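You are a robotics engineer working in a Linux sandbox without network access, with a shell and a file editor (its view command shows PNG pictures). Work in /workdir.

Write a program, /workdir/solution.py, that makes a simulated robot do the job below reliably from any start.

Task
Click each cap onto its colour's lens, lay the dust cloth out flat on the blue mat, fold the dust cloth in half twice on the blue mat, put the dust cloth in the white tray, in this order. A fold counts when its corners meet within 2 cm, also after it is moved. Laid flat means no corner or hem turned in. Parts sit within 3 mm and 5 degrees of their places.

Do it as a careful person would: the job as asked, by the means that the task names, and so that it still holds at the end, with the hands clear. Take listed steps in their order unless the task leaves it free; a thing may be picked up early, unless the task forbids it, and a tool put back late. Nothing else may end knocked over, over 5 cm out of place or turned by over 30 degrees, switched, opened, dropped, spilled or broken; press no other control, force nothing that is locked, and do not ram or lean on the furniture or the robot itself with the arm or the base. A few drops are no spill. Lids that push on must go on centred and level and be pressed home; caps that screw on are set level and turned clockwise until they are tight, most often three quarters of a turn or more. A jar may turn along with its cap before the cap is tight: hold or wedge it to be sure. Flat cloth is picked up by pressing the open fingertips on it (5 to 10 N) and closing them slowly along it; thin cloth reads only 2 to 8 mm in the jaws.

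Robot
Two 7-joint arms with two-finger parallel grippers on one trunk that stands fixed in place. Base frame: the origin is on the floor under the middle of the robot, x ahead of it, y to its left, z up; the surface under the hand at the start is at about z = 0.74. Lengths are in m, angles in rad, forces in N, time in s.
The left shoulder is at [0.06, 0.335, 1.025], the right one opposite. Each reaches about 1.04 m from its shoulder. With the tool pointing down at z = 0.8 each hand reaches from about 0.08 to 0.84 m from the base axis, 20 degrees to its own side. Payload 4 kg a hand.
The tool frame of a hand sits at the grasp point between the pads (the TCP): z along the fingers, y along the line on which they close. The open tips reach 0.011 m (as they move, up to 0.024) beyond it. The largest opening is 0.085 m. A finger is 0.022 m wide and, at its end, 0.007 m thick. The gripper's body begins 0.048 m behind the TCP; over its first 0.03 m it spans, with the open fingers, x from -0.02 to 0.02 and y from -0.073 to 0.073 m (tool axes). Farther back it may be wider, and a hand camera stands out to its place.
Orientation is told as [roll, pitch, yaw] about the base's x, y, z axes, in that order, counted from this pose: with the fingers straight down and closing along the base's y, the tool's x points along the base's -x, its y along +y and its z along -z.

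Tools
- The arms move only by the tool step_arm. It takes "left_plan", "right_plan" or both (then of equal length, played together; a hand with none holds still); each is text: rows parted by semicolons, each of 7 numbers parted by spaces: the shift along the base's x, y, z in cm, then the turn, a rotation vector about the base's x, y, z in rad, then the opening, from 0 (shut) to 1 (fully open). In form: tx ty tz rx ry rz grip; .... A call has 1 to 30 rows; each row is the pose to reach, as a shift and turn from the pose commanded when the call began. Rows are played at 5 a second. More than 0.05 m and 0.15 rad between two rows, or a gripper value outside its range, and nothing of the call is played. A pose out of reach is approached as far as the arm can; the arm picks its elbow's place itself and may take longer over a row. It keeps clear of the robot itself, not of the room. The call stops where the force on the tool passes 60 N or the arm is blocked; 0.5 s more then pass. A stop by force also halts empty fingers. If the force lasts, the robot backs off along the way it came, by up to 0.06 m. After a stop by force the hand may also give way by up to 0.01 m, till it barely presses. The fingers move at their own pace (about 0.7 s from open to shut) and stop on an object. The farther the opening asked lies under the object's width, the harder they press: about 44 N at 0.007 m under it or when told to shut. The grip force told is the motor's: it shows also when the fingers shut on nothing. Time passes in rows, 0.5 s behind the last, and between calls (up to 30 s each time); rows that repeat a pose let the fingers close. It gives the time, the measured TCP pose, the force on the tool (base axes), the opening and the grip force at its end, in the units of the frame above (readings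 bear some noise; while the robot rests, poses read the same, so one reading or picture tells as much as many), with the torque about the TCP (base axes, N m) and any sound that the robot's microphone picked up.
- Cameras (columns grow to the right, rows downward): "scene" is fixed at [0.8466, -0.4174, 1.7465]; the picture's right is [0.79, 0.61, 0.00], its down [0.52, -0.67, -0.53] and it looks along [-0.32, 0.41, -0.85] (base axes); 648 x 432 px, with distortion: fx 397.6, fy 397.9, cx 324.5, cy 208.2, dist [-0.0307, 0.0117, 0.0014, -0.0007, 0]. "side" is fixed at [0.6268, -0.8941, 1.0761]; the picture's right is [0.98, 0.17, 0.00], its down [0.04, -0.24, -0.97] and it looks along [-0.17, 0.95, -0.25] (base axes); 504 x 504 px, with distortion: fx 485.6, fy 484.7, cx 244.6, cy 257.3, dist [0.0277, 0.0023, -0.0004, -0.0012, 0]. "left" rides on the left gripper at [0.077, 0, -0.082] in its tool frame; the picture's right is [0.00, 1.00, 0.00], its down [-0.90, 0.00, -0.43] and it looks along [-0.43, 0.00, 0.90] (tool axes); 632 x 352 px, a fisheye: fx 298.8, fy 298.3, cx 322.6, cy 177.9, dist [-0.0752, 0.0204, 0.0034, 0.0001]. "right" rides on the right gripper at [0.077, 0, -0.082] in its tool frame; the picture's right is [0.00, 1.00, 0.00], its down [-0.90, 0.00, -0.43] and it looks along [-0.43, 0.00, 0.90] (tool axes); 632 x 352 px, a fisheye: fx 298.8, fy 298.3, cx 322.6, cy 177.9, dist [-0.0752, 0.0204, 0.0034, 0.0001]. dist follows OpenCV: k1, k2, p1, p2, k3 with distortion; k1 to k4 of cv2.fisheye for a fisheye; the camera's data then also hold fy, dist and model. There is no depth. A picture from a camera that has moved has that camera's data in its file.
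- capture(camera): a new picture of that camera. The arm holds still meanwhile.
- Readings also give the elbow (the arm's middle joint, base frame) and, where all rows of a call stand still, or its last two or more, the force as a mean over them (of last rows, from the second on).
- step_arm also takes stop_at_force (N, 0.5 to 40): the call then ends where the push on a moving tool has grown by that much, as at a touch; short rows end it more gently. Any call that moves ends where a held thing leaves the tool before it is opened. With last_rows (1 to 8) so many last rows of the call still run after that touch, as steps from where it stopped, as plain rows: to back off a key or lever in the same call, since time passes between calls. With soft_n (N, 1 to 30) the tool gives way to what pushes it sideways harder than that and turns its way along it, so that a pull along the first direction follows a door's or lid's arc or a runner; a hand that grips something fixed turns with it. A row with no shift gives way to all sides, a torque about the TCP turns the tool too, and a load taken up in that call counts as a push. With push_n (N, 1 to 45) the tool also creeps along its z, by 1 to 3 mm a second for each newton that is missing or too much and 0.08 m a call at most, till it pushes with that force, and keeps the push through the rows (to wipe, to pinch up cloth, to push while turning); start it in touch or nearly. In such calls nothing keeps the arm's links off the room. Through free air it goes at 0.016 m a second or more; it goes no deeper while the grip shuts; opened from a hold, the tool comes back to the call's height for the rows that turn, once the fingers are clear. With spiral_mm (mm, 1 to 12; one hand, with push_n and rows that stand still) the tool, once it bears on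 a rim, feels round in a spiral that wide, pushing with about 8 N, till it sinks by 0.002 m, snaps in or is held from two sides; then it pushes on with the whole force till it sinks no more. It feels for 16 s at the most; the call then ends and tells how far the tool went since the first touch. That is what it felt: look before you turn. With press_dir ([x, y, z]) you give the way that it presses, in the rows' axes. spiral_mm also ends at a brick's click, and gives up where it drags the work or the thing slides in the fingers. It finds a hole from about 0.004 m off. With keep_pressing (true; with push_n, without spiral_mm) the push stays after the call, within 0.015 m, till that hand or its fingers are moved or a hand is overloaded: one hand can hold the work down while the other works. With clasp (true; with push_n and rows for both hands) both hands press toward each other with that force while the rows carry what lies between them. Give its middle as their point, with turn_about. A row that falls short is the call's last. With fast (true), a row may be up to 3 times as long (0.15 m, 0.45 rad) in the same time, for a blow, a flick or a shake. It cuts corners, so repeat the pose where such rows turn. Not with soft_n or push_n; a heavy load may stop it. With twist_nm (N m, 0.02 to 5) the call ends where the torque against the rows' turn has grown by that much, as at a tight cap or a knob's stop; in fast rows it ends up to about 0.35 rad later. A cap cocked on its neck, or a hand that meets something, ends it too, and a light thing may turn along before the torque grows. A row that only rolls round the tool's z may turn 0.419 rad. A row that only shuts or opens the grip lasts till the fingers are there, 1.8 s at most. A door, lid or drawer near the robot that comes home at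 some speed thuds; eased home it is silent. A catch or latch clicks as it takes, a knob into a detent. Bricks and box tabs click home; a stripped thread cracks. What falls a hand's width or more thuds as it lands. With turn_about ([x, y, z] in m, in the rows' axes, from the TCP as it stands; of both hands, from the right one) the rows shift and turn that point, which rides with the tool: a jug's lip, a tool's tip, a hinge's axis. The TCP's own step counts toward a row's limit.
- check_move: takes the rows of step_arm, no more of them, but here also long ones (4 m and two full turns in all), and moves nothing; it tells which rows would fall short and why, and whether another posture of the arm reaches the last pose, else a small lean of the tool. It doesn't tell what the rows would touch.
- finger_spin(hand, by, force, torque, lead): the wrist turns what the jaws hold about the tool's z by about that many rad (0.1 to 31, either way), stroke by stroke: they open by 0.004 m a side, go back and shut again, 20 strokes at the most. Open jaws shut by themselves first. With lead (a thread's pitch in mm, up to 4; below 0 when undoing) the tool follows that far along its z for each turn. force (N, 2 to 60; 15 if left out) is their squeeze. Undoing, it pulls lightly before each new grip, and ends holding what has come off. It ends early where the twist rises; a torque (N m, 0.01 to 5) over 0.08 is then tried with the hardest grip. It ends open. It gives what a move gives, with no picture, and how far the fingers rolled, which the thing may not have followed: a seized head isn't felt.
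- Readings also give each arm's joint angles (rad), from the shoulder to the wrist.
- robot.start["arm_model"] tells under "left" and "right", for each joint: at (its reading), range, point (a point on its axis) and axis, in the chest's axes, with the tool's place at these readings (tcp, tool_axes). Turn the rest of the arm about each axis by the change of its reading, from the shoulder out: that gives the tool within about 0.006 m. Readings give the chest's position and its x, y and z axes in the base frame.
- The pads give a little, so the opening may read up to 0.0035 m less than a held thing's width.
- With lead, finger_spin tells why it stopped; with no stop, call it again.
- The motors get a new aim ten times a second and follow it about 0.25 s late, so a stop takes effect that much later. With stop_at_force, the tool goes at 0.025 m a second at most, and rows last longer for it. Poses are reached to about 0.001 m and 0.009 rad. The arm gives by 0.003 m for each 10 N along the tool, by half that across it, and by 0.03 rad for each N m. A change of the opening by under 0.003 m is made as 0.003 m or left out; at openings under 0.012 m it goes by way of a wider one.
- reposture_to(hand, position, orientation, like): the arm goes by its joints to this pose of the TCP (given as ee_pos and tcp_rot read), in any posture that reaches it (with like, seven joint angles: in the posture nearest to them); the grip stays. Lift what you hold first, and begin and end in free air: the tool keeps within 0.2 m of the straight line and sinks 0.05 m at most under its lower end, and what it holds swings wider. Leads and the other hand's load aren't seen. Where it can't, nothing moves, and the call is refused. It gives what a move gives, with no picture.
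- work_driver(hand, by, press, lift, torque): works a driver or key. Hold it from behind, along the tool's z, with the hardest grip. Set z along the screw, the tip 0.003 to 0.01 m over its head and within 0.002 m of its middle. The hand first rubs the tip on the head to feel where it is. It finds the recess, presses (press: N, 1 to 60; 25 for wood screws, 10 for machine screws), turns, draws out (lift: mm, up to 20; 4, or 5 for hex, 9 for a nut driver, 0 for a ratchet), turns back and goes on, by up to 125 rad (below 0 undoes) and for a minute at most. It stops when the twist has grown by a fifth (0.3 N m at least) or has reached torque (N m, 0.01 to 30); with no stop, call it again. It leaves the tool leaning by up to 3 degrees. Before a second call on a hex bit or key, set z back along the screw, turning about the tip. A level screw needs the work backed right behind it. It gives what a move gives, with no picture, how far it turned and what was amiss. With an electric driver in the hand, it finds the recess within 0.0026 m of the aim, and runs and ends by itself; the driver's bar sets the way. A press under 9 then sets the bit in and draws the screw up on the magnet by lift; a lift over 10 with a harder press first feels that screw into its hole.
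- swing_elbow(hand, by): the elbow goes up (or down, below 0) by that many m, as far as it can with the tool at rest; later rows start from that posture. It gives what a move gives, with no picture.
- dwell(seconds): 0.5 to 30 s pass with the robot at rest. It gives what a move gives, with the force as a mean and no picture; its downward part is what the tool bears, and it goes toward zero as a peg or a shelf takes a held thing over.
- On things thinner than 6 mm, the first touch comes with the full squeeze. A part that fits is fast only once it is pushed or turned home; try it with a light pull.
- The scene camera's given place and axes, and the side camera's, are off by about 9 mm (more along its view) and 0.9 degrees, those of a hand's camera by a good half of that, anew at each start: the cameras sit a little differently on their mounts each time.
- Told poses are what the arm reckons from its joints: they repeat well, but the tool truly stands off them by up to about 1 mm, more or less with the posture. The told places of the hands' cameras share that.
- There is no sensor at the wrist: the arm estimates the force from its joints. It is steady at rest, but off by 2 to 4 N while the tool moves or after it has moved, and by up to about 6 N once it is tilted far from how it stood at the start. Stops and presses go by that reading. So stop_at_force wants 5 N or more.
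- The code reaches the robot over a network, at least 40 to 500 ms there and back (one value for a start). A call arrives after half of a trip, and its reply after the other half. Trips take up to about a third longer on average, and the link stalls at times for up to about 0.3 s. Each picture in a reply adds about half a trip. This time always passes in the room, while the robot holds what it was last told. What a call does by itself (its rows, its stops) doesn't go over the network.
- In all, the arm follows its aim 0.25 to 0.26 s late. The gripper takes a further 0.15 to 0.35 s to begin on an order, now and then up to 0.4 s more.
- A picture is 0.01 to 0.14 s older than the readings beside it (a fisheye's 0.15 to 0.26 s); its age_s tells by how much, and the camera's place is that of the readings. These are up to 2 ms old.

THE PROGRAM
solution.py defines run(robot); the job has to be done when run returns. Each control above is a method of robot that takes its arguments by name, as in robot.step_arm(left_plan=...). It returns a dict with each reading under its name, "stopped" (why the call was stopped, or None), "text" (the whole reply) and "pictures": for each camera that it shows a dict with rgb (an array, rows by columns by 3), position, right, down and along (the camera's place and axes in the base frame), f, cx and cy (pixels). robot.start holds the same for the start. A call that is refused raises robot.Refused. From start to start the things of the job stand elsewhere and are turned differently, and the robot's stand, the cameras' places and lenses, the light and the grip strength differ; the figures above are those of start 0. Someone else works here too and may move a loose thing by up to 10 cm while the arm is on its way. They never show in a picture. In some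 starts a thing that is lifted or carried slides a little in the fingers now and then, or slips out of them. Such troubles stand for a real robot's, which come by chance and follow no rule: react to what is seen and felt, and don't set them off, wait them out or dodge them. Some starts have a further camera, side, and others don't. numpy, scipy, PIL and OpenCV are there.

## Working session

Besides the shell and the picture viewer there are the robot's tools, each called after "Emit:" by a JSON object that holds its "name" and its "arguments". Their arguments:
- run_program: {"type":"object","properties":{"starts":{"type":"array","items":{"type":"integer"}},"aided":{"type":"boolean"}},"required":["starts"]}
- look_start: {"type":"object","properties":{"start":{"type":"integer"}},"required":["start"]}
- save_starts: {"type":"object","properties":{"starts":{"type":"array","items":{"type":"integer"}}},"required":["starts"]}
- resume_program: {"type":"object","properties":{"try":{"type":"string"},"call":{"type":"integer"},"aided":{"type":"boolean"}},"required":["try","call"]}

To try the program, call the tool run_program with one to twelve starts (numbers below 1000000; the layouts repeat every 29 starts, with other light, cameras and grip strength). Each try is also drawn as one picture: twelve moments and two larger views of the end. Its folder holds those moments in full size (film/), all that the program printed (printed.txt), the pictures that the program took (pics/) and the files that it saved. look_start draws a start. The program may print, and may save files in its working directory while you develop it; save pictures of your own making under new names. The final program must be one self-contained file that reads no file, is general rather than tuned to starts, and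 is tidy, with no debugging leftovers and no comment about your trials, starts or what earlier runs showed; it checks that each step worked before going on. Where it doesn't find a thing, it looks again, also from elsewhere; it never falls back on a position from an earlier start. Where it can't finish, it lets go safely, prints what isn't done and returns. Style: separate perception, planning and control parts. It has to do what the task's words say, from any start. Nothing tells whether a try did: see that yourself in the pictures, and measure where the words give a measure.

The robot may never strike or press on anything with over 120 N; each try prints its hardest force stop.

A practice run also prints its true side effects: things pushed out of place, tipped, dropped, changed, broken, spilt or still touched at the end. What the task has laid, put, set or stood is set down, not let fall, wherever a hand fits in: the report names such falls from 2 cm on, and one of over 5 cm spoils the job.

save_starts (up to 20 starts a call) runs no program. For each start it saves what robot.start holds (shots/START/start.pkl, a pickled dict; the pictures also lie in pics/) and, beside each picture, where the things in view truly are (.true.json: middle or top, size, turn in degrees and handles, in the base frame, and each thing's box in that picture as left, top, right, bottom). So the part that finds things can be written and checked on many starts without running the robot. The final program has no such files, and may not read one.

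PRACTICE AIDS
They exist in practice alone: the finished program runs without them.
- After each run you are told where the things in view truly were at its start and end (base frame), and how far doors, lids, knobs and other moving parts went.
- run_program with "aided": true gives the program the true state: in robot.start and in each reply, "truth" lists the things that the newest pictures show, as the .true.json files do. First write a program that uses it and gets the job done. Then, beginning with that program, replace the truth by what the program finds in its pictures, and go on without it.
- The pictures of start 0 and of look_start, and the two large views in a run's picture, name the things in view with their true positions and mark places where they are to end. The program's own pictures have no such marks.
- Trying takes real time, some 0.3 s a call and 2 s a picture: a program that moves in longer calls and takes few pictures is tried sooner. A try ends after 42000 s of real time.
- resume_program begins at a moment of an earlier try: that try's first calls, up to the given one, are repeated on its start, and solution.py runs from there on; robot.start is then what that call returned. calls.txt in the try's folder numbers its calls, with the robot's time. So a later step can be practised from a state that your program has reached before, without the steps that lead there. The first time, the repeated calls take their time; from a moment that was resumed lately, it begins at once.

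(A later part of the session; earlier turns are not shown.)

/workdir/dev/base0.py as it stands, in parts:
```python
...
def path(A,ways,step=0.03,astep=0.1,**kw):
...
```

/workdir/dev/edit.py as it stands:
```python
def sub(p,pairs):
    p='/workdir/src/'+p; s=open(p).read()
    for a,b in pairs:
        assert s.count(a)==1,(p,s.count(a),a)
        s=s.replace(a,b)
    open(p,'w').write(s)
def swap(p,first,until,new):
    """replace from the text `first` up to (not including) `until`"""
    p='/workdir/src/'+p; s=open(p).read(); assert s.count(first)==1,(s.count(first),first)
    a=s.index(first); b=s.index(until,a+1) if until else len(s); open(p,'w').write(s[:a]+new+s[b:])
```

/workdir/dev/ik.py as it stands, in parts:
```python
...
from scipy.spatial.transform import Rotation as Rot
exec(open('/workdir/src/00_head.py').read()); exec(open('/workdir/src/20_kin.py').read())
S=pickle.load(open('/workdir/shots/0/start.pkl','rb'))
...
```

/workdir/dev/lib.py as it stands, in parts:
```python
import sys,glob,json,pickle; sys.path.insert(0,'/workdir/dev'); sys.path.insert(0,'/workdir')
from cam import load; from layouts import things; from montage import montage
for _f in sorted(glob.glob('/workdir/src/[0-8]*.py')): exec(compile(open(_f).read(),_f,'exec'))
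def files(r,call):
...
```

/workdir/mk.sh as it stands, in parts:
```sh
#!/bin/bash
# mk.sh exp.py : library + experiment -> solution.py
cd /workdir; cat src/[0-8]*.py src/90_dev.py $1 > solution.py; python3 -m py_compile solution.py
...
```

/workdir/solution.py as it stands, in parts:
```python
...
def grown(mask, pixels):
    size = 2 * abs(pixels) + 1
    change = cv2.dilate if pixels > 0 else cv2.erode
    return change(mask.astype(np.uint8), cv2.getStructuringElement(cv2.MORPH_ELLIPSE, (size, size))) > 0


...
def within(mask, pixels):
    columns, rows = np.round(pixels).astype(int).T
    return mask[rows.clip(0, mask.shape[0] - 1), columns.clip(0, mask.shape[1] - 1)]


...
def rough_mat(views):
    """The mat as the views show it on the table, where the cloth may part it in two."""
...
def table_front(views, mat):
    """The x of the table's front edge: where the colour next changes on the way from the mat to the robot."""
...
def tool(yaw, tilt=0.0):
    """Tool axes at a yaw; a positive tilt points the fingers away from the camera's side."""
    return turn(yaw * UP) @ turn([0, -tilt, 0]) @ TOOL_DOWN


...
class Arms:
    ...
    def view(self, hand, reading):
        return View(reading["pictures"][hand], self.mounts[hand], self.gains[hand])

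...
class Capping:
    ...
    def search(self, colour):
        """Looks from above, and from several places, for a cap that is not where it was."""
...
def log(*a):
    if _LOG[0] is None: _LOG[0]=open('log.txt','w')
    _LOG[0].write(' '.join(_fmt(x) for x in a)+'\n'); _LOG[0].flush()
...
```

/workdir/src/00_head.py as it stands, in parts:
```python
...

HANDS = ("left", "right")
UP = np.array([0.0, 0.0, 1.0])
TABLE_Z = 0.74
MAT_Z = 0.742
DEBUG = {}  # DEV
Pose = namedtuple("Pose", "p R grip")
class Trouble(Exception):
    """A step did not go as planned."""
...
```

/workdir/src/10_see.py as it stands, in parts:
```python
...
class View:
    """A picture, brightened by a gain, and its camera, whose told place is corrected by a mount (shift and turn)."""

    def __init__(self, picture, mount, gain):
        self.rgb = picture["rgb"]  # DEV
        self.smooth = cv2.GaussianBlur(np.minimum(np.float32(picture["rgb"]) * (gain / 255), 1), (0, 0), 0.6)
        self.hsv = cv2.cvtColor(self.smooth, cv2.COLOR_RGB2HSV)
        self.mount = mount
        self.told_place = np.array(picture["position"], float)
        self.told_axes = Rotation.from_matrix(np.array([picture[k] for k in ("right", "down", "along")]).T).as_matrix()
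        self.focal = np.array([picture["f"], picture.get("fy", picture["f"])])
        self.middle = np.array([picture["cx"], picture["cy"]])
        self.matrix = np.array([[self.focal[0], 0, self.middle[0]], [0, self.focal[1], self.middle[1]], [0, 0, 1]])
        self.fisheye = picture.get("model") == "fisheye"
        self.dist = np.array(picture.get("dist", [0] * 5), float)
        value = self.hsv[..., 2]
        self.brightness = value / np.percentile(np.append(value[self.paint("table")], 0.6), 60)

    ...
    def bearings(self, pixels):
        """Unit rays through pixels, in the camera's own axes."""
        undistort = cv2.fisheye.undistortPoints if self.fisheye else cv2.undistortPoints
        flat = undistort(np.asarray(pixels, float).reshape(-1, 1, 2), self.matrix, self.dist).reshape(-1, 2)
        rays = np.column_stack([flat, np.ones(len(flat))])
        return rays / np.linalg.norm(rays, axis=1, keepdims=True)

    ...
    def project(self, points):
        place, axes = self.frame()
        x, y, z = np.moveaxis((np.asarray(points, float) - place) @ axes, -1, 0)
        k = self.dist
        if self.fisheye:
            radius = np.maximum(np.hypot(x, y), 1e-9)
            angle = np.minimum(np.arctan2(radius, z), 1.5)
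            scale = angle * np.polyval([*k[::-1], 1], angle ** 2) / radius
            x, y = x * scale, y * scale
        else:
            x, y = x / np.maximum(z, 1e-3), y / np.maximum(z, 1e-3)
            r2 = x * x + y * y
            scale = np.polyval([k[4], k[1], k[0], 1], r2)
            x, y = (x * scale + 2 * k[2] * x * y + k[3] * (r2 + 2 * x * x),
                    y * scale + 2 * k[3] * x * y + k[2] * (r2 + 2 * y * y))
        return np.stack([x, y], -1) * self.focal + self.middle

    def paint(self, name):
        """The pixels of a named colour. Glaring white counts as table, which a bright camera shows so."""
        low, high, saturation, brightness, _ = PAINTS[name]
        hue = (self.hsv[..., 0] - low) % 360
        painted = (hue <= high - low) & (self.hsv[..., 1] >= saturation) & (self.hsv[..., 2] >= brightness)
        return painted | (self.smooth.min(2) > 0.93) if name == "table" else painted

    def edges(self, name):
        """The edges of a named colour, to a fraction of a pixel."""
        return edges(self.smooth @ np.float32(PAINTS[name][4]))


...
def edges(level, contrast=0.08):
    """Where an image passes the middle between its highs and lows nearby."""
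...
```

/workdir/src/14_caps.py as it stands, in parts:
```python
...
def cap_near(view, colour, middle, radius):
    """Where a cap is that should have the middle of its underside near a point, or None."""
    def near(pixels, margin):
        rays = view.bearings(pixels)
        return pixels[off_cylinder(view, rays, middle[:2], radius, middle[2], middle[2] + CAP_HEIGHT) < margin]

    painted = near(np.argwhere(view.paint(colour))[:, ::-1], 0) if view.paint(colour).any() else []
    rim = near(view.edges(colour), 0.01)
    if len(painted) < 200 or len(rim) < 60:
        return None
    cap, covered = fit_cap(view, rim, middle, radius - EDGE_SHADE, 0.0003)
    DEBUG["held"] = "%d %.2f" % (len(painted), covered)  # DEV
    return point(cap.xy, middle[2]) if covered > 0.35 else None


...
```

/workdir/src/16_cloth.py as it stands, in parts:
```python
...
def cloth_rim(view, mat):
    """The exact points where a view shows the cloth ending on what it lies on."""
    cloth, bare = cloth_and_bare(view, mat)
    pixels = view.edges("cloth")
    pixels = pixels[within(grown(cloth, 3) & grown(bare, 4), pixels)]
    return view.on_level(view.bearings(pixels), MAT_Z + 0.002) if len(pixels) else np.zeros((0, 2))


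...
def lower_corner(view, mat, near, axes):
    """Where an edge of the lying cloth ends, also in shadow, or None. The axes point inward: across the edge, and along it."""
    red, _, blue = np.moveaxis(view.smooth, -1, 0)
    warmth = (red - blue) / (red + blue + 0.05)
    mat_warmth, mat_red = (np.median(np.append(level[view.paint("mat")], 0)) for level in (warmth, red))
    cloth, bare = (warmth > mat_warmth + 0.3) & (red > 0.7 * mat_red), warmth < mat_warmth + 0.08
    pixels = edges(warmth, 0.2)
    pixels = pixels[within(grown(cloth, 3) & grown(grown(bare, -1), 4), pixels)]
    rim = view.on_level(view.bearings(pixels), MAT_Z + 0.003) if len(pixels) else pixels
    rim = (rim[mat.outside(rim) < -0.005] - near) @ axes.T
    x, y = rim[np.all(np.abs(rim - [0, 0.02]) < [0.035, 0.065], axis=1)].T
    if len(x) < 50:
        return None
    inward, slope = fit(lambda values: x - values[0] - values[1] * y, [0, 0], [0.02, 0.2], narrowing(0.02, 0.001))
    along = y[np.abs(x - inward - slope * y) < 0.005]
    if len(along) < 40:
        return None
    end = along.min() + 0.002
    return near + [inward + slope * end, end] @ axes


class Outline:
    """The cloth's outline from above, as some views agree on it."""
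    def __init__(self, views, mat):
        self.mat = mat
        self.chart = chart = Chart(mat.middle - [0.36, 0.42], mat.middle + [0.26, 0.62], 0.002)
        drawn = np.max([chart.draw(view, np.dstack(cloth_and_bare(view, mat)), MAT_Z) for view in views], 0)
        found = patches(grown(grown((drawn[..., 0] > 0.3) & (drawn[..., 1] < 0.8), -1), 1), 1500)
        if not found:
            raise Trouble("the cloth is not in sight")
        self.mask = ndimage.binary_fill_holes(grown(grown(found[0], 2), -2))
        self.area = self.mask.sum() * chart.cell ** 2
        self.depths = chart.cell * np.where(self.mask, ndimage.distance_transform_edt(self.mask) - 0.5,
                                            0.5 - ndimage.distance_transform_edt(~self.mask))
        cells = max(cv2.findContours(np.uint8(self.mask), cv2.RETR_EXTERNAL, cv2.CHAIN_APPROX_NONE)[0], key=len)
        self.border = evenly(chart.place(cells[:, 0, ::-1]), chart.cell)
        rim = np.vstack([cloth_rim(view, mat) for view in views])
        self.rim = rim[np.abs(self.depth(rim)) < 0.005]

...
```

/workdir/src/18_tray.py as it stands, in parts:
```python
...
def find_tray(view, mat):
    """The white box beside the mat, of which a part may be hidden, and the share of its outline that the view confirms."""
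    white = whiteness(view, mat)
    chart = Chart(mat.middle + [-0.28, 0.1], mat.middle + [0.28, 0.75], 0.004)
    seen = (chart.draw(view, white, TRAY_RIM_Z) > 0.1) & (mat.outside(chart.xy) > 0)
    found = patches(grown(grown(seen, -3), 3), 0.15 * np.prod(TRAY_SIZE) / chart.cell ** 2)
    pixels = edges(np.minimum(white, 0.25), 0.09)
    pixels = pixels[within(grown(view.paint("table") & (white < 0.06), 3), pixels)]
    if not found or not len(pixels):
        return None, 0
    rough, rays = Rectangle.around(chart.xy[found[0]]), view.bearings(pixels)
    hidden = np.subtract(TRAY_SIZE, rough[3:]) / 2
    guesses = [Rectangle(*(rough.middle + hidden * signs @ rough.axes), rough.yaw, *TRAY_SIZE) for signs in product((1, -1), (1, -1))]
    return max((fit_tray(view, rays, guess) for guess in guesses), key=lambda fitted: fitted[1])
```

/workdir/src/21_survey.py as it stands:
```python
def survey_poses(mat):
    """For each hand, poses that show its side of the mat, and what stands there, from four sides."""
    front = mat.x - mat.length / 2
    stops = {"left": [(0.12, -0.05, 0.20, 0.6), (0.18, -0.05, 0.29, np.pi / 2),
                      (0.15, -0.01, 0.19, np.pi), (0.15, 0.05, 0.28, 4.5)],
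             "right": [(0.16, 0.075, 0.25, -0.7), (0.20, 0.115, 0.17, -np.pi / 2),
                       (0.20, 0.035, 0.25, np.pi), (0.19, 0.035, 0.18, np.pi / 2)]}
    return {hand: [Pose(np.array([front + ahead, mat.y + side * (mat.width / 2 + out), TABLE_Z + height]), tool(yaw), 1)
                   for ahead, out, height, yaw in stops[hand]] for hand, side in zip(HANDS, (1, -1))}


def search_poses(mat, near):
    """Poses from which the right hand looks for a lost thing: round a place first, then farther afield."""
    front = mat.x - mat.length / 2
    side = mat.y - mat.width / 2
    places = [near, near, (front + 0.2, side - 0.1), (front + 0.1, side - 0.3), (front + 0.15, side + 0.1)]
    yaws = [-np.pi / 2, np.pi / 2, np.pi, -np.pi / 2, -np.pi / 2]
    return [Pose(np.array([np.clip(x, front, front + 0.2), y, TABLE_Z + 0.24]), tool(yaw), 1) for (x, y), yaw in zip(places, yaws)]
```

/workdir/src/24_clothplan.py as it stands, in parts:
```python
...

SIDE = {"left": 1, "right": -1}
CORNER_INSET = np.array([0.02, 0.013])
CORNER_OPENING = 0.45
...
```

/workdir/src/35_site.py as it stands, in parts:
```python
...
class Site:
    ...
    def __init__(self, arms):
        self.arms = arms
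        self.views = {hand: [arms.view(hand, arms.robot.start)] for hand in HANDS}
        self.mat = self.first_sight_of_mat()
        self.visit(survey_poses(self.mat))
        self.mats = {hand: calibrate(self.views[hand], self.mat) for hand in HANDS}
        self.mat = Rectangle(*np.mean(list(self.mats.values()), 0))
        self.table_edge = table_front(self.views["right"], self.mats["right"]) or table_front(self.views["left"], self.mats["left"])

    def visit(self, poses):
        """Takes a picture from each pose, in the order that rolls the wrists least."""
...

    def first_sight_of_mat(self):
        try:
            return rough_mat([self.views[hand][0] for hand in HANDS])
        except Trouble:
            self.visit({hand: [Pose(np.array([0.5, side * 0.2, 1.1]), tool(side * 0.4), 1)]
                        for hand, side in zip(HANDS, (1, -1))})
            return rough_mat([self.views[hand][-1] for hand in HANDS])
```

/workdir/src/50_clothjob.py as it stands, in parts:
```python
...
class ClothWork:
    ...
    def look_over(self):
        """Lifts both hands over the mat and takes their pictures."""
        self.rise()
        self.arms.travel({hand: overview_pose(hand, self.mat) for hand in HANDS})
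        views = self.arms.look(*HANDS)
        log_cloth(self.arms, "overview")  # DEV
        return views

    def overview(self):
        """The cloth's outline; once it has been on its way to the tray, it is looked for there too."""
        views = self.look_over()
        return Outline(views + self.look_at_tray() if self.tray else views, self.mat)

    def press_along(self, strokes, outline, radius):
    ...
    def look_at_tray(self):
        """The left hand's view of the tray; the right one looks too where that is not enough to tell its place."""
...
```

```bash
cd /workdir; cp -r src src_bak_166; python3 - <<'P'
import sys; sys.path.insert(0,'/workdir/dev')
from edit import *
sub('10_see.py',[('''        undistort = cv2.fisheye.undistortPoints if self.fisheye else cv2.undistortPoints
        flat = undistort(np.asarray(pixels, float).reshape(-1, 1, 2), self.matrix, self.dist).reshape(-1, 2)
''','''        if not len(pixels):
            return np.zeros((0, 3))
        flat = cv2.fisheye.undistortPoints(np.asarray(pixels, float).reshape(-1, 1, 2), self.matrix, self.dist).reshape(-1, 2)
'''),
('''        self.fisheye = picture.get("model") == "fisheye"
        self.dist = np.array(picture.get("dist", [0] * 5), float)
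''','''        self.dist = np.array(picture["dist"], float)
'''),
('''picture.get("fy", picture["f"])''','''picture["fy"]'''),
('''    """A picture, brightened by a gain, and its camera,''','''    """A picture, brightened by a gain, and its fisheye camera,''')])
swap('10_see.py','        k = self.dist\n','    def paint','''        radius = np.maximum(np.hypot(x, y), 1e-9)
        angle = np.minimum(np.arctan2(radius, z), 1.5)
        scale = angle * np.polyval([*self.dist[::-1], 1], angle ** 2) / radius
        return np.stack([x * scale, y * scale], -1) * self.focal + self.middle

''')
sub('16_cloth.py',[('MAT_Z + 0.002) if len(pixels) else np.zeros((0, 2))','MAT_Z + 0.002)'),('MAT_Z + 0.003) if len(pixels) else pixels','MAT_Z + 0.003)')])
sub('14_caps.py',[('''[:, ::-1], 0) if view.paint(colour).any() else []''','''[:, ::-1], 0)''')])
sub('18_tray.py',[('''    pixels = edges(np.minimum(white, 0.25), 0.09)
    pixels = pixels[within(grown(view.paint("table") & (white < 0.06), 3), pixels)]
    if not found or not len(pixels):
        return None, 0
''','''    if not found:
        return None, 0
    pixels = edges(np.minimum(white, 0.25), 0.09)
    pixels = pixels[within(grown(view.paint("table") & (white < 0.06), 3), pixels)]
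''')])
sub('50_clothjob.py',[('''        """The cloth's outline; once it has been on its way to the tray, it is looked for there too."""
        views = self.look_over()
        return Outline(views + self.look_at_tray() if self.tray else views, self.mat)
''','''        """The cloth's outline; where it is not on the mat, or has been on its way to the tray, it is looked for there too."""
        views = self.look_over()
        if self.tray is None:
            with suppress(Trouble):
                return Outline(views, self.mat)
        return Outline(views + self.look_at_tray(), self.mat)
''')])
sub('35_site.py',[('''        self.table_edge = table_front(self.views["right"], self.mats["right"]) or table_front(self.views["left"], self.mats["left"])
''','''        self.table_edge = self.find_table_edge()
'''),
('''    def first_sight_of_mat(self):
        try:
            return rough_mat([self.views[hand][0] for hand in HANDS])
        except Trouble:
            self.visit({hand: [Pose(np.array([0.5, side * 0.2, 1.1]), tool(side * 0.4), 1)]
                        for hand, side in zip(HANDS, (1, -1))})
            return rough_mat([self.views[hand][-1] for hand in HANDS])
''','''    def first_sight_of_mat(self):
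        with suppress(Trouble):
            return rough_mat([self.views[hand][0] for hand in HANDS])
        self.visit({hand: [Pose(np.array([0.55, SIDE[hand] * 0.2, TABLE_Z + 0.36]), tool(SIDE[hand] * 0.4), 1)] for hand in HANDS})
        return rough_mat([view for hand in HANDS for view in self.views[hand]])

    def find_table_edge(self):
        for height in (0.25, 0.18, None):
            for hand in HANDS[::-1]:
                if edge := table_front(self.views[hand], self.mats[hand]):
                    return edge
            if height:
                self.visit({hand: [front_pose(hand, self.mat, height)] for hand in HANDS})
        raise Trouble("the table's edge is not in sight")
''')])
sub('21_survey.py',[('''def search_poses''','''def front_pose(hand, mat, height):
    """A pose that shows the table's front edge from above."""
    return Pose(np.array([mat.x - mat.length / 2, mat.y + SIDE[hand] * 0.2, TABLE_Z + height]), tool(SIDE[hand] * np.pi / 2), 1)


def search_poses'''),
('''mat.y + side * (mat.width / 2 + out), TABLE_Z + height]), tool(yaw), 1)
                   for ahead, out, height, yaw in stops[hand]] for hand, side in zip(HANDS, (1, -1))}''','''mat.y + SIDE[hand] * (mat.width / 2 + out), TABLE_Z + height]), tool(yaw), 1)
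                   for ahead, out, height, yaw in stops[hand]] for hand in HANDS}''')])
sub('24_clothplan.py',[('''SIDE = {"left": 1, "right": -1}
''','')])
sub('00_head.py',[('''HANDS = ("left", "right")
''','''HANDS = ("left", "right")
SIDE = {"left": 1, "right": -1}
''')])
P
cat > final.sh <<'P'
#!/bin/bash
# tidy build: no DEV lines, two blank lines between top-level parts
cd /workdir; python3 - <<'Q'
import glob,re
parts=[]
for f in sorted(glob.glob('src/[0-8]*.py')):
    t=''.join(l for l in open(f) if not l.rstrip().endswith('# DEV')).strip('\n'); parts.append(t)
s=re.sub(r'\n{4,}','\n\n\n','\n\n\n'.join(parts))+'\n'
assert not re.search(r'DEBUG|\blog\w*\(' ,s.replace('np.log(','')),re.findall(r'.*(?:DEBUG|\blog\w*\().*',s)
open('solution.py','w').write(s)
Q
python3 -m py_compile solution.py; python3 dev/names.py solution.py x; wc solution.py; awk 'length>135' solution.py | wc -l
P
chmod +x final.sh; ./final.sh; python3 -m pyflakes solution.py 2>&1 | head; python3 -m pycodestyle --max-line-length=140 solution.py 2>&1 | head
```

```text
UNDEFINED self in top
ATTR? self shoulder 379
ATTR? self barrel_height 379
ATTR? self band 382
ATTR? self shoulder 382
ATTR? self barrel 383
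ATTR? self shoulder 383
ATTR? self shoulder 382
ATTR? self band_height 382
unused ['__init__', 'run']
 1984 11047 94791 solution.py
2
python3.13: No module named pyflakes
python3.13: No module named pycodestyle
```

Emit:
{"name": "run_program", "arguments": {"starts": [1000,1001,1002,1003,1004,1005,1006,1007,1008,1009,1010,1011]}}

```text
start 1000: the program ran to its end; ended at 404 s after 236 calls; force stops 0; side effects: none; picture: runs/167_start1000/film.png
truly, at the start (base frame, m): purple lens cap middle [0.658, -0.553, 0.746], turned -27.0 degrees; red lens cap middle [0.624, -0.489, 0.746], turned -94.0 degrees; yellow lens cap middle [0.485, -0.549, 0.746], turned 66.0 degrees; green lens cap middle [0.723, -0.531, 0.746], turned 39.0 degrees; blue lens cap middle [0.567, -0.509, 0.746], turned -86.0 degrees; dust cloth middle [0.622, -0.125, 0.751], its own corners [[0.536, -0.346, 0.743], [0.671, -0.251, 0.743], [0.716, 0.092, 0.761], [0.597, 0.001, 0.743]], 39% lying open; blue mat top [0.675, -0.11, 0.742], turned -90.0 degrees; white tray top [0.654, 0.273, 0.744], turned -86.0 degrees; chamber cover middle [0.58, -0.67, 0.757], turned -90.0 degrees; scrap tray middle [0.72, -0.67, 0.751], turned -90.0 degrees
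truly, at the end (base frame, m): purple lens cap middle [0.503, -0.42, 0.776], turned -5.0 degrees; red lens cap middle [0.555, -0.42, 0.782], turned -83.0 degrees; yellow lens cap middle [0.611, -0.42, 0.79], turned 77.0 degrees; green lens cap middle [0.67, -0.42, 0.778], turned -2.0 degrees; blue lens cap middle [0.733, -0.42, 0.786], turned 7.0 degrees; dust cloth middle [0.653, 0.274, 0.748], its own corners [[0.545, 0.323, 0.746], [0.544, 0.325, 0.748], [0.547, 0.319, 0.75], [0.548, 0.324, 0.745]], 27% lying open; blue mat top [0.675, -0.11, 0.742], turned -90.0 degrees; white tray top [0.654, 0.273, 0.744], turned -86.0 degrees; white tray middle [0.654, 0.273, 0.755], turned -86.0 degrees; chamber cover middle [0.58, -0.67, 0.757], turned -90.0 degrees; scrap tray middle [0.72, -0.67, 0.751], turned -90.0 degrees
Done: the lenses are capped and the folded cloth is in the tray.

start 1001: the program ran to its end; ended at 400 s after 246 calls; force stops 0; side effects: none; picture: runs/167_start1001/film.png
truly, at the start (base frame, m): purple lens cap middle [0.767, -0.327, 0.746], turned -67.0 degrees; red lens cap middle [0.717, -0.381, 0.746], turned 104.0 degrees; yellow lens cap middle [0.521, -0.349, 0.746], turned 33.0 degrees; green lens cap middle [0.631, -0.349, 0.746], turned -150.0 degrees; blue lens cap middle [0.485, -0.419, 0.746], turned 28.0 degrees; dust cloth middle [0.71, 0.036, 0.751], its own corners [[0.611, -0.18, 0.743], [0.752, -0.093, 0.743], [0.816, 0.244, 0.763], [0.692, 0.162, 0.743]], 39% lying open; blue mat top [0.675, 0.04, 0.742], turned -90.0 degrees; white tray top [0.623, 0.428, 0.744], turned -96.0 degrees; chamber cover middle [0.58, -0.52, 0.757], turned -90.0 degrees; scrap tray middle [0.72, -0.52,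 0.751], turned -90.0 degrees
truly, at the end (base frame, m): purple lens cap middle [0.503, -0.27, 0.776], turned -55.0 degrees; red lens cap middle [0.555, -0.27, 0.782], turned 69.0 degrees; yellow lens cap middle [0.611, -0.27, 0.79], turned 14.0 degrees; green lens cap middle [0.67, -0.27, 0.778], turned -104.0 degrees; blue lens cap middle [0.733, -0.27, 0.786], turned 127.0 degrees; dust cloth middle [0.616, 0.43, 0.749], its own corners [[0.524, 0.505, 0.746], [0.523, 0.506, 0.751], [0.523, 0.499, 0.753], [0.529, 0.503, 0.745]], 27% lying open; blue mat top [0.675, 0.04, 0.742], turned -90.0 degrees; white tray top [0.623, 0.428, 0.744], turned -96.0 degrees; chamber cover middle [0.58, -0.52, 0.757], turned -90.0 degrees; white tray middle [0.623, 0.428, 0.755], turned -96.0 degrees; scrap tray middle [0.72, -0.52, 0.751], turned -90.0 degrees
green cap: it was not between the fingers
Done: the lenses are capped and the folded cloth is in the tray.

start 1002: the program ran to its end; ended at 508 s after 274 calls; force stops 0; side effects: none; picture: runs/167_start1002/film.png
truly, at the start (base frame, m): purple lens cap middle [0.706, -0.499, 0.746], turned -89.0 degrees; red lens cap middle [0.452, -0.415, 0.746], turned -119.0 degrees; yellow lens cap middle [0.492, -0.471, 0.746], turned -95.0 degrees; green lens cap middle [0.705, -0.439, 0.746], turned -173.0 degrees; blue lens cap middle [0.552, -0.482, 0.746], turned 83.0 degrees; dust cloth middle [0.701, -0.036, 0.751], its own corners [[0.581, -0.241, 0.743], [0.729, -0.167, 0.743], [0.83, 0.16, 0.762], [0.697, 0.092, 0.743]], 38% lying open; blue mat top [0.675, -0.06, 0.742], turned -90.0 degrees; white tray top [0.58, 0.315, 0.744], turned -90.0 degrees; chamber cover middle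 [0.58, -0.62, 0.757], turned -90.0 degrees
truly, at the end (base frame, m): purple lens cap middle [0.503, -0.37, 0.776], turned -72.0 degrees; red lens cap middle [0.555, -0.37, 0.782], turned -129.0 degrees; yellow lens cap middle [0.611, -0.37, 0.79], turned -90.0 degrees; green lens cap middle [0.67, -0.37, 0.778], turned -167.0 degrees; blue lens cap middle [0.733, -0.37, 0.786], turned 158.0 degrees; dust cloth middle [0.573, 0.315, 0.75], its own corners [[0.472, 0.382, 0.746], [0.472, 0.381, 0.748], [0.473, 0.374, 0.752], [0.479, 0.38, 0.745]], 27% lying open; blue mat top [0.675, -0.06, 0.742], turned -90.0 degrees; white tray top [0.58, 0.315, 0.744], turned -90.0 degrees; white tray middle [0.58, 0.315, 0.755], turned -90.0 degrees; chamber cover middle [0.58, -0.62, 0.757], turned -90.0 degrees; scrap tray middle [0.72, -0.62, 0.751], turned -90.0 degrees
cloth: the fingers missed the middle of an edge
Done: the lenses are capped and the folded cloth is in the tray.

start 1003: the program ran to its end; ended at 395 s after 230 calls; force stops 0; side effects: none; picture: runs/167_start1003/film.png
truly, at the start (base frame, m): purple lens cap middle [0.741, -0.307, 0.746], turned -53.0 degrees; red lens cap middle [0.626, -0.312, 0.746], turned -160.0 degrees; yellow lens cap middle [0.471, -0.359, 0.746], turned -129.0 degrees; green lens cap middle [0.684, -0.345, 0.746], turned -88.0 degrees; blue lens cap middle [0.558, -0.326, 0.746], turned -156.0 degrees; dust cloth middle [0.643, 0.06, 0.751], its own corners [[0.528, -0.148, 0.743], [0.673, -0.072, 0.743], [0.766, 0.26, 0.762], [0.635, 0.188, 0.743]], 38% lying open; blue mat top [0.675, 0.09, 0.742], turned -90.0 degrees; white tray top [0.649, 0.485, 0.744], turned -91.0 degrees
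truly, at the end (base frame, m): purple lens cap middle [0.503, -0.22, 0.776], turned -18.0 degrees; red lens cap middle [0.555, -0.22, 0.782], turned -120.0 degrees; yellow lens cap middle [0.611, -0.22, 0.79], turned -152.0 degrees; green lens cap middle [0.67, -0.22, 0.778], turned -117.0 degrees; blue lens cap middle [0.733, -0.22, 0.786], turned -59.0 degrees; dust cloth middle [0.641, 0.487, 0.75], its own corners [[0.541, 0.549, 0.746], [0.542, 0.552, 0.749], [0.543, 0.545, 0.752], [0.545, 0.552, 0.745]], 27% lying open; blue mat top [0.675, 0.09, 0.742], turned -90.0 degrees; white tray top [0.649, 0.485, 0.744], turned -91.0 degrees; chamber cover middle [0.58, -0.47, 0.757], turned -90.0 degrees; white tray middle [0.649, 0.485, 0.755], turned -91.0 degrees; scrap tray middle [0.72, -0.47, 0.751], turned -90.0 degrees
Done: the lenses are capped and the folded cloth is in the tray.

start 1004: the program ran to its end; ended at 459 s after 242 calls; force stops 0; side effects: none; picture: runs/167_start1004/film.png
truly, at the start (base frame, m): purple lens cap middle [0.727, -0.337, 0.746], turned -113.0 degrees; red lens cap middle [0.519, -0.385, 0.746], turned -164.0 degrees; yellow lens cap middle [0.534, -0.296, 0.746], turned -81.0 degrees; green lens cap middle [0.755, -0.277, 0.746], turned -100.0 degrees; blue lens cap middle [0.658, -0.305, 0.746], turned -133.0 degrees; dust cloth middle [0.684, 0.084, 0.751], its own corners [[0.506, -0.074, 0.743], [0.669, -0.048, 0.743], [0.872, 0.226, 0.765], [0.718, 0.208, 0.743]], 39% lying open; blue mat top [0.675, 0.09, 0.742], turned -90.0 degrees; white tray top [0.613, 0.477, 0.744], turned -92.0 degrees; white tray middle [0.613, 0.477, 0.755], turned -92.0 degrees
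truly, at the end (base frame, m): purple lens cap middle [0.503, -0.22, 0.777], turned -92.0 degrees; red lens cap middle [0.555, -0.22, 0.782], turned -179.0 degrees; yellow lens cap middle [0.611, -0.22, 0.79], turned -99.0 degrees; green lens cap middle [0.67, -0.22, 0.778], turned -105.0 degrees; blue lens cap middle [0.733, -0.22, 0.786], turned -128.0 degrees; dust cloth middle [0.607, 0.481, 0.75], its own corners [[0.509, 0.546, 0.746], [0.508, 0.546, 0.748], [0.509, 0.54, 0.751], [0.514, 0.547, 0.745]], 27% lying open; blue mat top [0.675, 0.09, 0.742], turned -90.0 degrees; white tray top [0.613, 0.477, 0.744], turned -92.0 degrees; chamber cover middle [0.58, -0.47, 0.757], turned -90.0 degrees; white tray middle [0.613, 0.477, 0.755], turned -92.0 degrees; scrap tray middle [0.72, -0.47, 0.751], turned -90.0 degrees
Done: the lenses are capped and the folded cloth is in the tray.

start 1005: the program ran to its end; ended at 539 s after 289 calls; force stops 0; side effects: none; picture: runs/167_start1005/film.png
truly, at the start (base frame, m): purple lens cap middle [0.697, -0.362, 0.746], turned -93.0 degrees; red lens cap middle [0.475, -0.321, 0.746], turned 180.0 degrees; yellow lens cap middle [0.464, -0.442, 0.746], turned -165.0 degrees; green lens cap middle [0.627, -0.381, 0.746], turned 180.0 degrees; blue lens cap middle [0.546, -0.368, 0.746], turned -74.0 degrees; dust cloth middle [0.65, 0.018, 0.751], its own corners [[0.575, -0.207, 0.743], [0.704, -0.106, 0.743], [0.732, 0.238, 0.761], [0.619, 0.142, 0.743]], 38% lying open; blue mat top [0.675, 0.04, 0.742], turned -90.0 degrees; white tray top [0.661, 0.414, 0.744], turned -90.0 degrees; chamber cover middle [0.58, -0.52, 0.757], turned -90.0 degrees; white tray middle [0.661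, 0.414, 0.755], turned -90.0 degrees
truly, at the end (base frame, m): purple lens cap middle [0.503, -0.27, 0.776], turned -103.0 degrees; red lens cap middle [0.555, -0.27, 0.782], turned -168.0 degrees; yellow lens cap middle [0.611, -0.27, 0.79], turned -179.0 degrees; green lens cap middle [0.67, -0.27, 0.778], turned -169.0 degrees; blue lens cap middle [0.733, -0.27, 0.786], turned 35.0 degrees; dust cloth middle [0.655, 0.412, 0.748], its own corners [[0.551, 0.476, 0.745], [0.554, 0.474, 0.751], [0.555, 0.468, 0.753], [0.562, 0.477, 0.745]], 27% lying open; blue mat top [0.675, 0.04, 0.742], turned -90.0 degrees; white tray top [0.661, 0.414, 0.744], turned -90.0 degrees; chamber cover middle [0.58, -0.52, 0.757], turned -90.0 degrees; white tray middle [0.661, 0.414, 0.755], turned -90.0 degrees; scrap tray middle [0.72, -0.52, 0.751], turned -90.0 degrees
Done: the lenses are capped and the folded cloth is in the tray.

start 1006: the program ran to its end; ended at 453 s after 260 calls; force stops 0; side effects: none; picture: runs/167_start1006/film.png
truly, at the start (base frame, m): purple lens cap middle [0.679, -0.394, 0.746], turned -60.0 degrees; red lens cap middle [0.584, -0.353, 0.746], turned -91.0 degrees; yellow lens cap middle [0.474, -0.479, 0.746], turned 30.0 degrees; green lens cap middle [0.746, -0.381, 0.746], turned 132.0 degrees; blue lens cap middle [0.493, -0.363, 0.746], turned -162.0 degrees; dust cloth middle [0.616, 0.021, 0.751], its own corners [[0.486, -0.178, 0.743], [0.635, -0.114, 0.743], [0.755, 0.211, 0.76], [0.618, 0.148, 0.743]], 39% lying open; blue mat top [0.675, 0.04, 0.742], turned -90.0 degrees; white tray top [0.613, 0.445, 0.744], turned -89.0 degrees; chamber cover middle [0.58, -0.52, 0.757], turned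 -90.0 degrees; scrap tray middle [0.72, -0.52, 0.751], turned -90.0 degrees
truly, at the end (base frame, m): purple lens cap middle [0.503, -0.27, 0.776], turned -39.0 degrees; red lens cap middle [0.555, -0.27, 0.782], turned -60.0 degrees; yellow lens cap middle [0.611, -0.27, 0.79], turned 98.0 degrees; green lens cap middle [0.67, -0.27, 0.778], turned 159.0 degrees; blue lens cap middle [0.733, -0.27, 0.786], turned -82.0 degrees; dust cloth middle [0.606, 0.441, 0.748], its own corners [[0.505, 0.504, 0.746], [0.504, 0.504, 0.751], [0.505, 0.498, 0.752], [0.51, 0.505, 0.745]], 27% lying open; blue mat top [0.675, 0.04, 0.742], turned -90.0 degrees; white tray top [0.613, 0.445, 0.744], turned -89.0 degrees; chamber cover middle [0.58, -0.52, 0.757], turned -90.0 degrees; white tray middle [0.613, 0.445, 0.755], turned -89.0 degrees; scrap tray middle [0.72, -0.52, 0.751], turned -90.0 degrees
red cap: it left the fingers on the way
Done: the lenses are capped and the folded cloth is in the tray.

start 1007: the program ran to its end; ended at 1250 s after 628 calls; force stops 0; side effects: none; picture: runs/167_start1007/film.png
truly, at the start (base frame, m): purple lens cap middle [0.69, -0.371, 0.746], turned 178.0 degrees; red lens cap middle [0.614, -0.418, 0.746], turned 17.0 degrees; yellow lens cap middle [0.455, -0.388, 0.746], turned -31.0 degrees; green lens cap middle [0.677, -0.439, 0.746], turned -78.0 degrees; blue lens cap middle [0.513, -0.452, 0.746], turned -177.0 degrees; dust cloth middle [0.7, -0.01, 0.751], its own corners [[0.552, -0.195, 0.743], [0.706, -0.146, 0.743], [0.856, 0.166, 0.761], [0.714, 0.117, 0.743]], 39% lying open; blue mat top [0.675, -0.01, 0.742], turned -90.0 degrees; white tray top [0.629, 0.379, 0.744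], turned -88.0 degrees; chamber cover middle [0.58, -0.57, 0.757], turned -90.0 degrees
truly, at the end (base frame, m): purple lens cap middle [0.503, -0.32, 0.776], turned 155.0 degrees; red lens cap middle [0.555, -0.32, 0.782], turned -12.0 degrees; yellow lens cap middle [0.611, -0.32, 0.79], turned -31.0 degrees; green lens cap middle [0.67, -0.32, 0.778], turned -104.0 degrees; blue lens cap middle [0.733, -0.32, 0.786], turned -91.0 degrees; dust cloth middle [0.616, 0.38, 0.749], its own corners [[0.502, 0.431, 0.745], [0.517, 0.438, 0.746], [0.527, 0.444, 0.747], [0.512, 0.436, 0.749]], 28% lying open; blue mat top [0.675, -0.01, 0.742], turned -90.0 degrees; white tray top [0.629, 0.379, 0.744], turned -88.0 degrees; white tray middle [0.629, 0.379, 0.755], turned -88.0 degrees; chamber cover middle [0.58, -0.57, 0.757], turned -90.0 degrees; scrap tray middle [0.72, -0.57, 0.751], turned -90.0 degrees
cloth: the first fold is askew
cloth: the hands would meet
cloth: the fingers closed on nothing
cloth: the hands would meet
cloth: a corner is not where it was
Done: the lenses are capped and the folded cloth is in the tray.

start 1008: the program ran to its end; ended at 477 s after 244 calls; force stops 0; side effects: none; picture: runs/167_start1008/film.png
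truly, at the start (base frame, m): purple lens cap middle [0.686, -0.349, 0.746], turned -92.0 degrees; red lens cap middle [0.636, -0.276, 0.746], turned 179.0 degrees; yellow lens cap middle [0.502, -0.295, 0.746], turned 2.0 degrees; green lens cap middle [0.758, -0.297, 0.746], turned -171.0 degrees; blue lens cap middle [0.577, -0.314, 0.746], turned 171.0 degrees; dust cloth middle [0.655, 0.071, 0.751], its own corners [[0.531, -0.133, 0.743], [0.678, -0.063, 0.743], [0.788, 0.265, 0.762], [0.653, 0.198, 0.743]], 39% lying open; blue mat top [0.675, 0.09, 0.742], turned -90.0 degrees; white tray top [0.582, 0.48, 0.744], turned -90.0 degrees; chamber cover middle [0.58, -0.47, 0.757], turned -90.0 degrees; white tray middle [0.582, 0.48, 0.755], turned -90.0 degrees
truly, at the end (base frame, m): purple lens cap middle [0.503, -0.22, 0.776], turned -126.0 degrees; red lens cap middle [0.555, -0.22, 0.782], turned -175.0 degrees; yellow lens cap middle [0.611, -0.22, 0.79], turned 24.0 degrees; green lens cap middle [0.67, -0.22, 0.778], turned -164.0 degrees; blue lens cap middle [0.733, -0.22, 0.786], turned -86.0 degrees; dust cloth middle [0.574, 0.48, 0.75], its own corners [[0.474, 0.545, 0.746], [0.474, 0.544, 0.751], [0.474, 0.538, 0.753], [0.479, 0.543, 0.745]], 27% lying open; blue mat top [0.675, 0.09, 0.742], turned -90.0 degrees; white tray top [0.582, 0.48, 0.744], turned -90.0 degrees; chamber cover middle [0.58, -0.47, 0.757], turned -90.0 degrees; white tray middle [0.582, 0.48, 0.755], turned -90.0 degrees; scrap tray middle [0.72, -0.47, 0.751], turned -90.0 degrees
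Done: the lenses are capped and the folded cloth is in the tray.

start 1009: the program ran to its end; ended at 393 s after 243 calls; force stops 0; side effects: none; picture: runs/167_start1009/film.png
truly, at the start (base frame, m): purple lens cap middle [0.77, -0.499, 0.746], turned 80.0 degrees; red lens cap middle [0.753, -0.433, 0.746], turned 13.0 degrees; yellow lens cap middle [0.481, -0.471, 0.746], turned -97.0 degrees; green lens cap middle [0.671, -0.453, 0.746], turned 61.0 degrees; blue lens cap middle [0.569, -0.453, 0.746], turned -61.0 degrees; dust cloth middle [0.667, -0.033, 0.751], its own corners [[0.587, -0.256, 0.743], [0.718, -0.159, 0.743], [0.754, 0.185, 0.762], [0.638, 0.092, 0.743]], 38% lying open; blue mat top [0.675, -0.06, 0.742], turned -90.0 degrees; white tray top [0.698, 0.343, 0.744], turned -88.0 degrees; chamber cover middle [0.58, -0.62, 0.757], turned -90.0 degrees
truly, at the end (base frame, m): purple lens cap middle [0.503, -0.37, 0.776], turned 97.0 degrees; red lens cap middle [0.555, -0.37, 0.782], turned 20.0 degrees; yellow lens cap middle [0.611, -0.37, 0.79], turned -98.0 degrees; green lens cap middle [0.67, -0.37, 0.778], turned 48.0 degrees; blue lens cap middle [0.733, -0.37, 0.786], turned 18.0 degrees; dust cloth middle [0.694, 0.339, 0.748], its own corners [[0.59, 0.401, 0.746], [0.59, 0.401, 0.75], [0.592, 0.393, 0.752], [0.598, 0.402, 0.745]], 27% lying open; blue mat top [0.675, -0.06, 0.742], turned -90.0 degrees; white tray top [0.698, 0.343, 0.744], turned -88.0 degrees; white tray middle [0.698, 0.343, 0.755], turned -88.0 degrees; chamber cover middle [0.58, -0.62, 0.757], turned -90.0 degrees; scrap tray middle [0.72, -0.62, 0.751], turned -90.0 degrees
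Done: the lenses are capped and the folded cloth is in the tray.

start 1010: the program ran to its end; ended at 481 s after 258 calls; force stops 0; side effects: none; picture: runs/167_start1010/film.png
truly, at the start (base frame, m): purple lens cap middle [0.737, -0.281, 0.746], turned 178.0 degrees; red lens cap middle [0.675, -0.32, 0.746], turned 43.0 degrees; yellow lens cap middle [0.489, -0.391, 0.746], turned 9.0 degrees; green lens cap middle [0.75, -0.342, 0.746], turned 60.0 degrees; blue lens cap middle [0.565, -0.327, 0.746], turned 80.0 degrees; dust cloth middle [0.715, 0.074, 0.751], its own corners [[0.553, -0.098, 0.743], [0.712, -0.061, 0.743], [0.885, 0.237, 0.761], [0.74, 0.2, 0.743]], 39% lying open; blue mat top [0.675, 0.09, 0.742], turned -90.0 degrees; white tray top [0.649, 0.489, 0.744], turned -89.0 degrees; chamber cover middle [0.58, -0.47, 0.757], turned -90.0 degrees
truly, at the end (base frame, m): purple lens cap middle [0.503, -0.22, 0.776], turned 166.0 degrees; red lens cap middle [0.555, -0.22, 0.782], turned 42.0 degrees; yellow lens cap middle [0.611, -0.22, 0.79], turned -3.0 degrees; green lens cap middle [0.67, -0.22, 0.778], turned 104.0 degrees; blue lens cap middle [0.733, -0.22, 0.786], turned 126.0 degrees; dust cloth middle [0.636, 0.489, 0.75], its own corners [[0.54, 0.556, 0.75], [0.543, 0.557, 0.77], [0.543, 0.548, 0.773], [0.548, 0.554, 0.747]], 26% lying open; blue mat top [0.675, 0.09, 0.742], turned -90.0 degrees; white tray top [0.649, 0.489, 0.744], turned -89.0 degrees; chamber cover middle [0.58, -0.47, 0.757], turned -90.0 degrees; white tray middle [0.649, 0.489, 0.755], turned -89.0 degrees; scrap tray middle [0.72, -0.47, 0.751], turned -90.0 degrees
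cloth: the fingers did not get all four corners
Done: the lenses are capped and the folded cloth is in the tray.

start 1011: the program ran to its end; ended at 433 s after 240 calls; force stops 0; side effects: none; picture: runs/167_start1011/film.png
truly, at the start (base frame, m): purple lens cap middle [0.623, -0.453, 0.746], turned 176.0 degrees; red lens cap middle [0.569, -0.445, 0.746], turned 24.0 degrees; yellow lens cap middle [0.502, -0.459, 0.746], turned -93.0 degrees; green lens cap middle [0.691, -0.459, 0.746], turned -123.0 degrees; blue lens cap middle [0.493, -0.573, 0.746], turned -101.0 degrees; dust cloth middle [0.714, -0.074, 0.751], its own corners [[0.606, -0.287, 0.743], [0.75, -0.205, 0.743], [0.829, 0.131, 0.761], [0.701, 0.053, 0.743]], 39% lying open; blue mat top [0.675, -0.06, 0.742], turned -90.0 degrees; white tray top [0.684, 0.352, 0.744], turned -89.0 degrees; chamber cover middle [0.58, -0.62, 0.757], turned -90.0 degrees
truly, at the end (base frame, m): purple lens cap middle [0.503, -0.37, 0.776], turned -175.0 degrees; red lens cap middle [0.555, -0.37, 0.782], turned 70.0 degrees; yellow lens cap middle [0.611, -0.37, 0.79], turned -134.0 degrees; green lens cap middle [0.67, -0.37, 0.778], turned -141.0 degrees; blue lens cap middle [0.733, -0.37, 0.786], turned -14.0 degrees; dust cloth middle [0.678, 0.348, 0.749], its own corners [[0.575, 0.412, 0.746], [0.574, 0.41, 0.751], [0.577, 0.403, 0.752], [0.582, 0.408, 0.745]], 27% lying open; blue mat top [0.675, -0.06, 0.742], turned -90.0 degrees; white tray top [0.684, 0.352, 0.744], turned -89.0 degrees; white tray middle [0.684, 0.352, 0.755], turned -89.0 degrees; chamber cover middle [0.58, -0.62, 0.757], turned -90.0 degrees; scrap tray middle [0.72, -0.62, 0.751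], turned -90.0 degrees
red cap: it was not between the fingers
Done: the lenses are capped and the folded cloth is in the tray.
```

```bash
cd /workdir; ls; ls runs | tail -20; wc -l src/*.py solution.py; ls runs/167_start1007 runs/167_start1007/film; cat runs/167_start1007/printed.txt; echo ----; cat runs/167_start1010/printed.txt; echo ---; cat runs/167_start1002/printed.txt
```

```text
__pycache__
dev
exp
final.sh
mk.sh
montage.py
pics
pv.sh
runs
shots
solution.py
src
src_bak_049
src_bak_050
src_bak_052
src_bak_057
src_bak_071
src_bak_072
src_bak_075
src_bak_082
src_bak_085Y
src_bak_089
src_bak_090pin
src_bak_091
src_bak_123
src_bak_154
src_bak_159
src_bak_162
src_bak_166
start0
v
166_start209
166_start210
166_start214
166_start216
166_start219
166_start33
166_start39
166_start95
167_start1000
167_start1001
167_start1002
167_start1003
167_start1004
167_start1005
167_start1006
167_start1007
167_start1008
167_start1009
167_start1010
167_start1011
    70 src/00_head.py
    94 src/10_see.py
   132 src/12_table.py
   172 src/14_caps.py
   170 src/16_cloth.py
    51 src/18_tray.py
   109 src/20_kin.py
    25 src/21_survey.py
    73 src/22_capplan.py
   390 src/24_clothplan.py
   132 src/30_arms.py
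    43 src/35_site.py
   215 src/40_capjob.py
   336 src/50_clothjob.py
    28 src/60_run.py
    98 src/90_dev.py
  1984 solution.py
  4122 total
runs/167_start1007:
calls.txt
film
film.png
pics
printed.txt
solution.py

runs/167_start1007/film:
00_0s.png
01_38s.png
02_91s.png
03_133s.png
04_186s.png
05_291s.png
06_410s.png
07_636s.png
08_746s.png
09_880s.png
10_1091s.png
11_1250s.png
cloth: the first fold is askew
cloth: the hands would meet
cloth: the fingers closed on nothing
cloth: the hands would meet
cloth: a corner is not where it was
Done: the lenses are capped and the folded cloth is in the tray.
----
cloth: the fingers did not get all four corners
Done: the lenses are capped and the folded cloth is in the tray.
---
cloth: the fingers missed the middle of an edge
Done: the lenses are capped and the folded cloth is in the tray.
```

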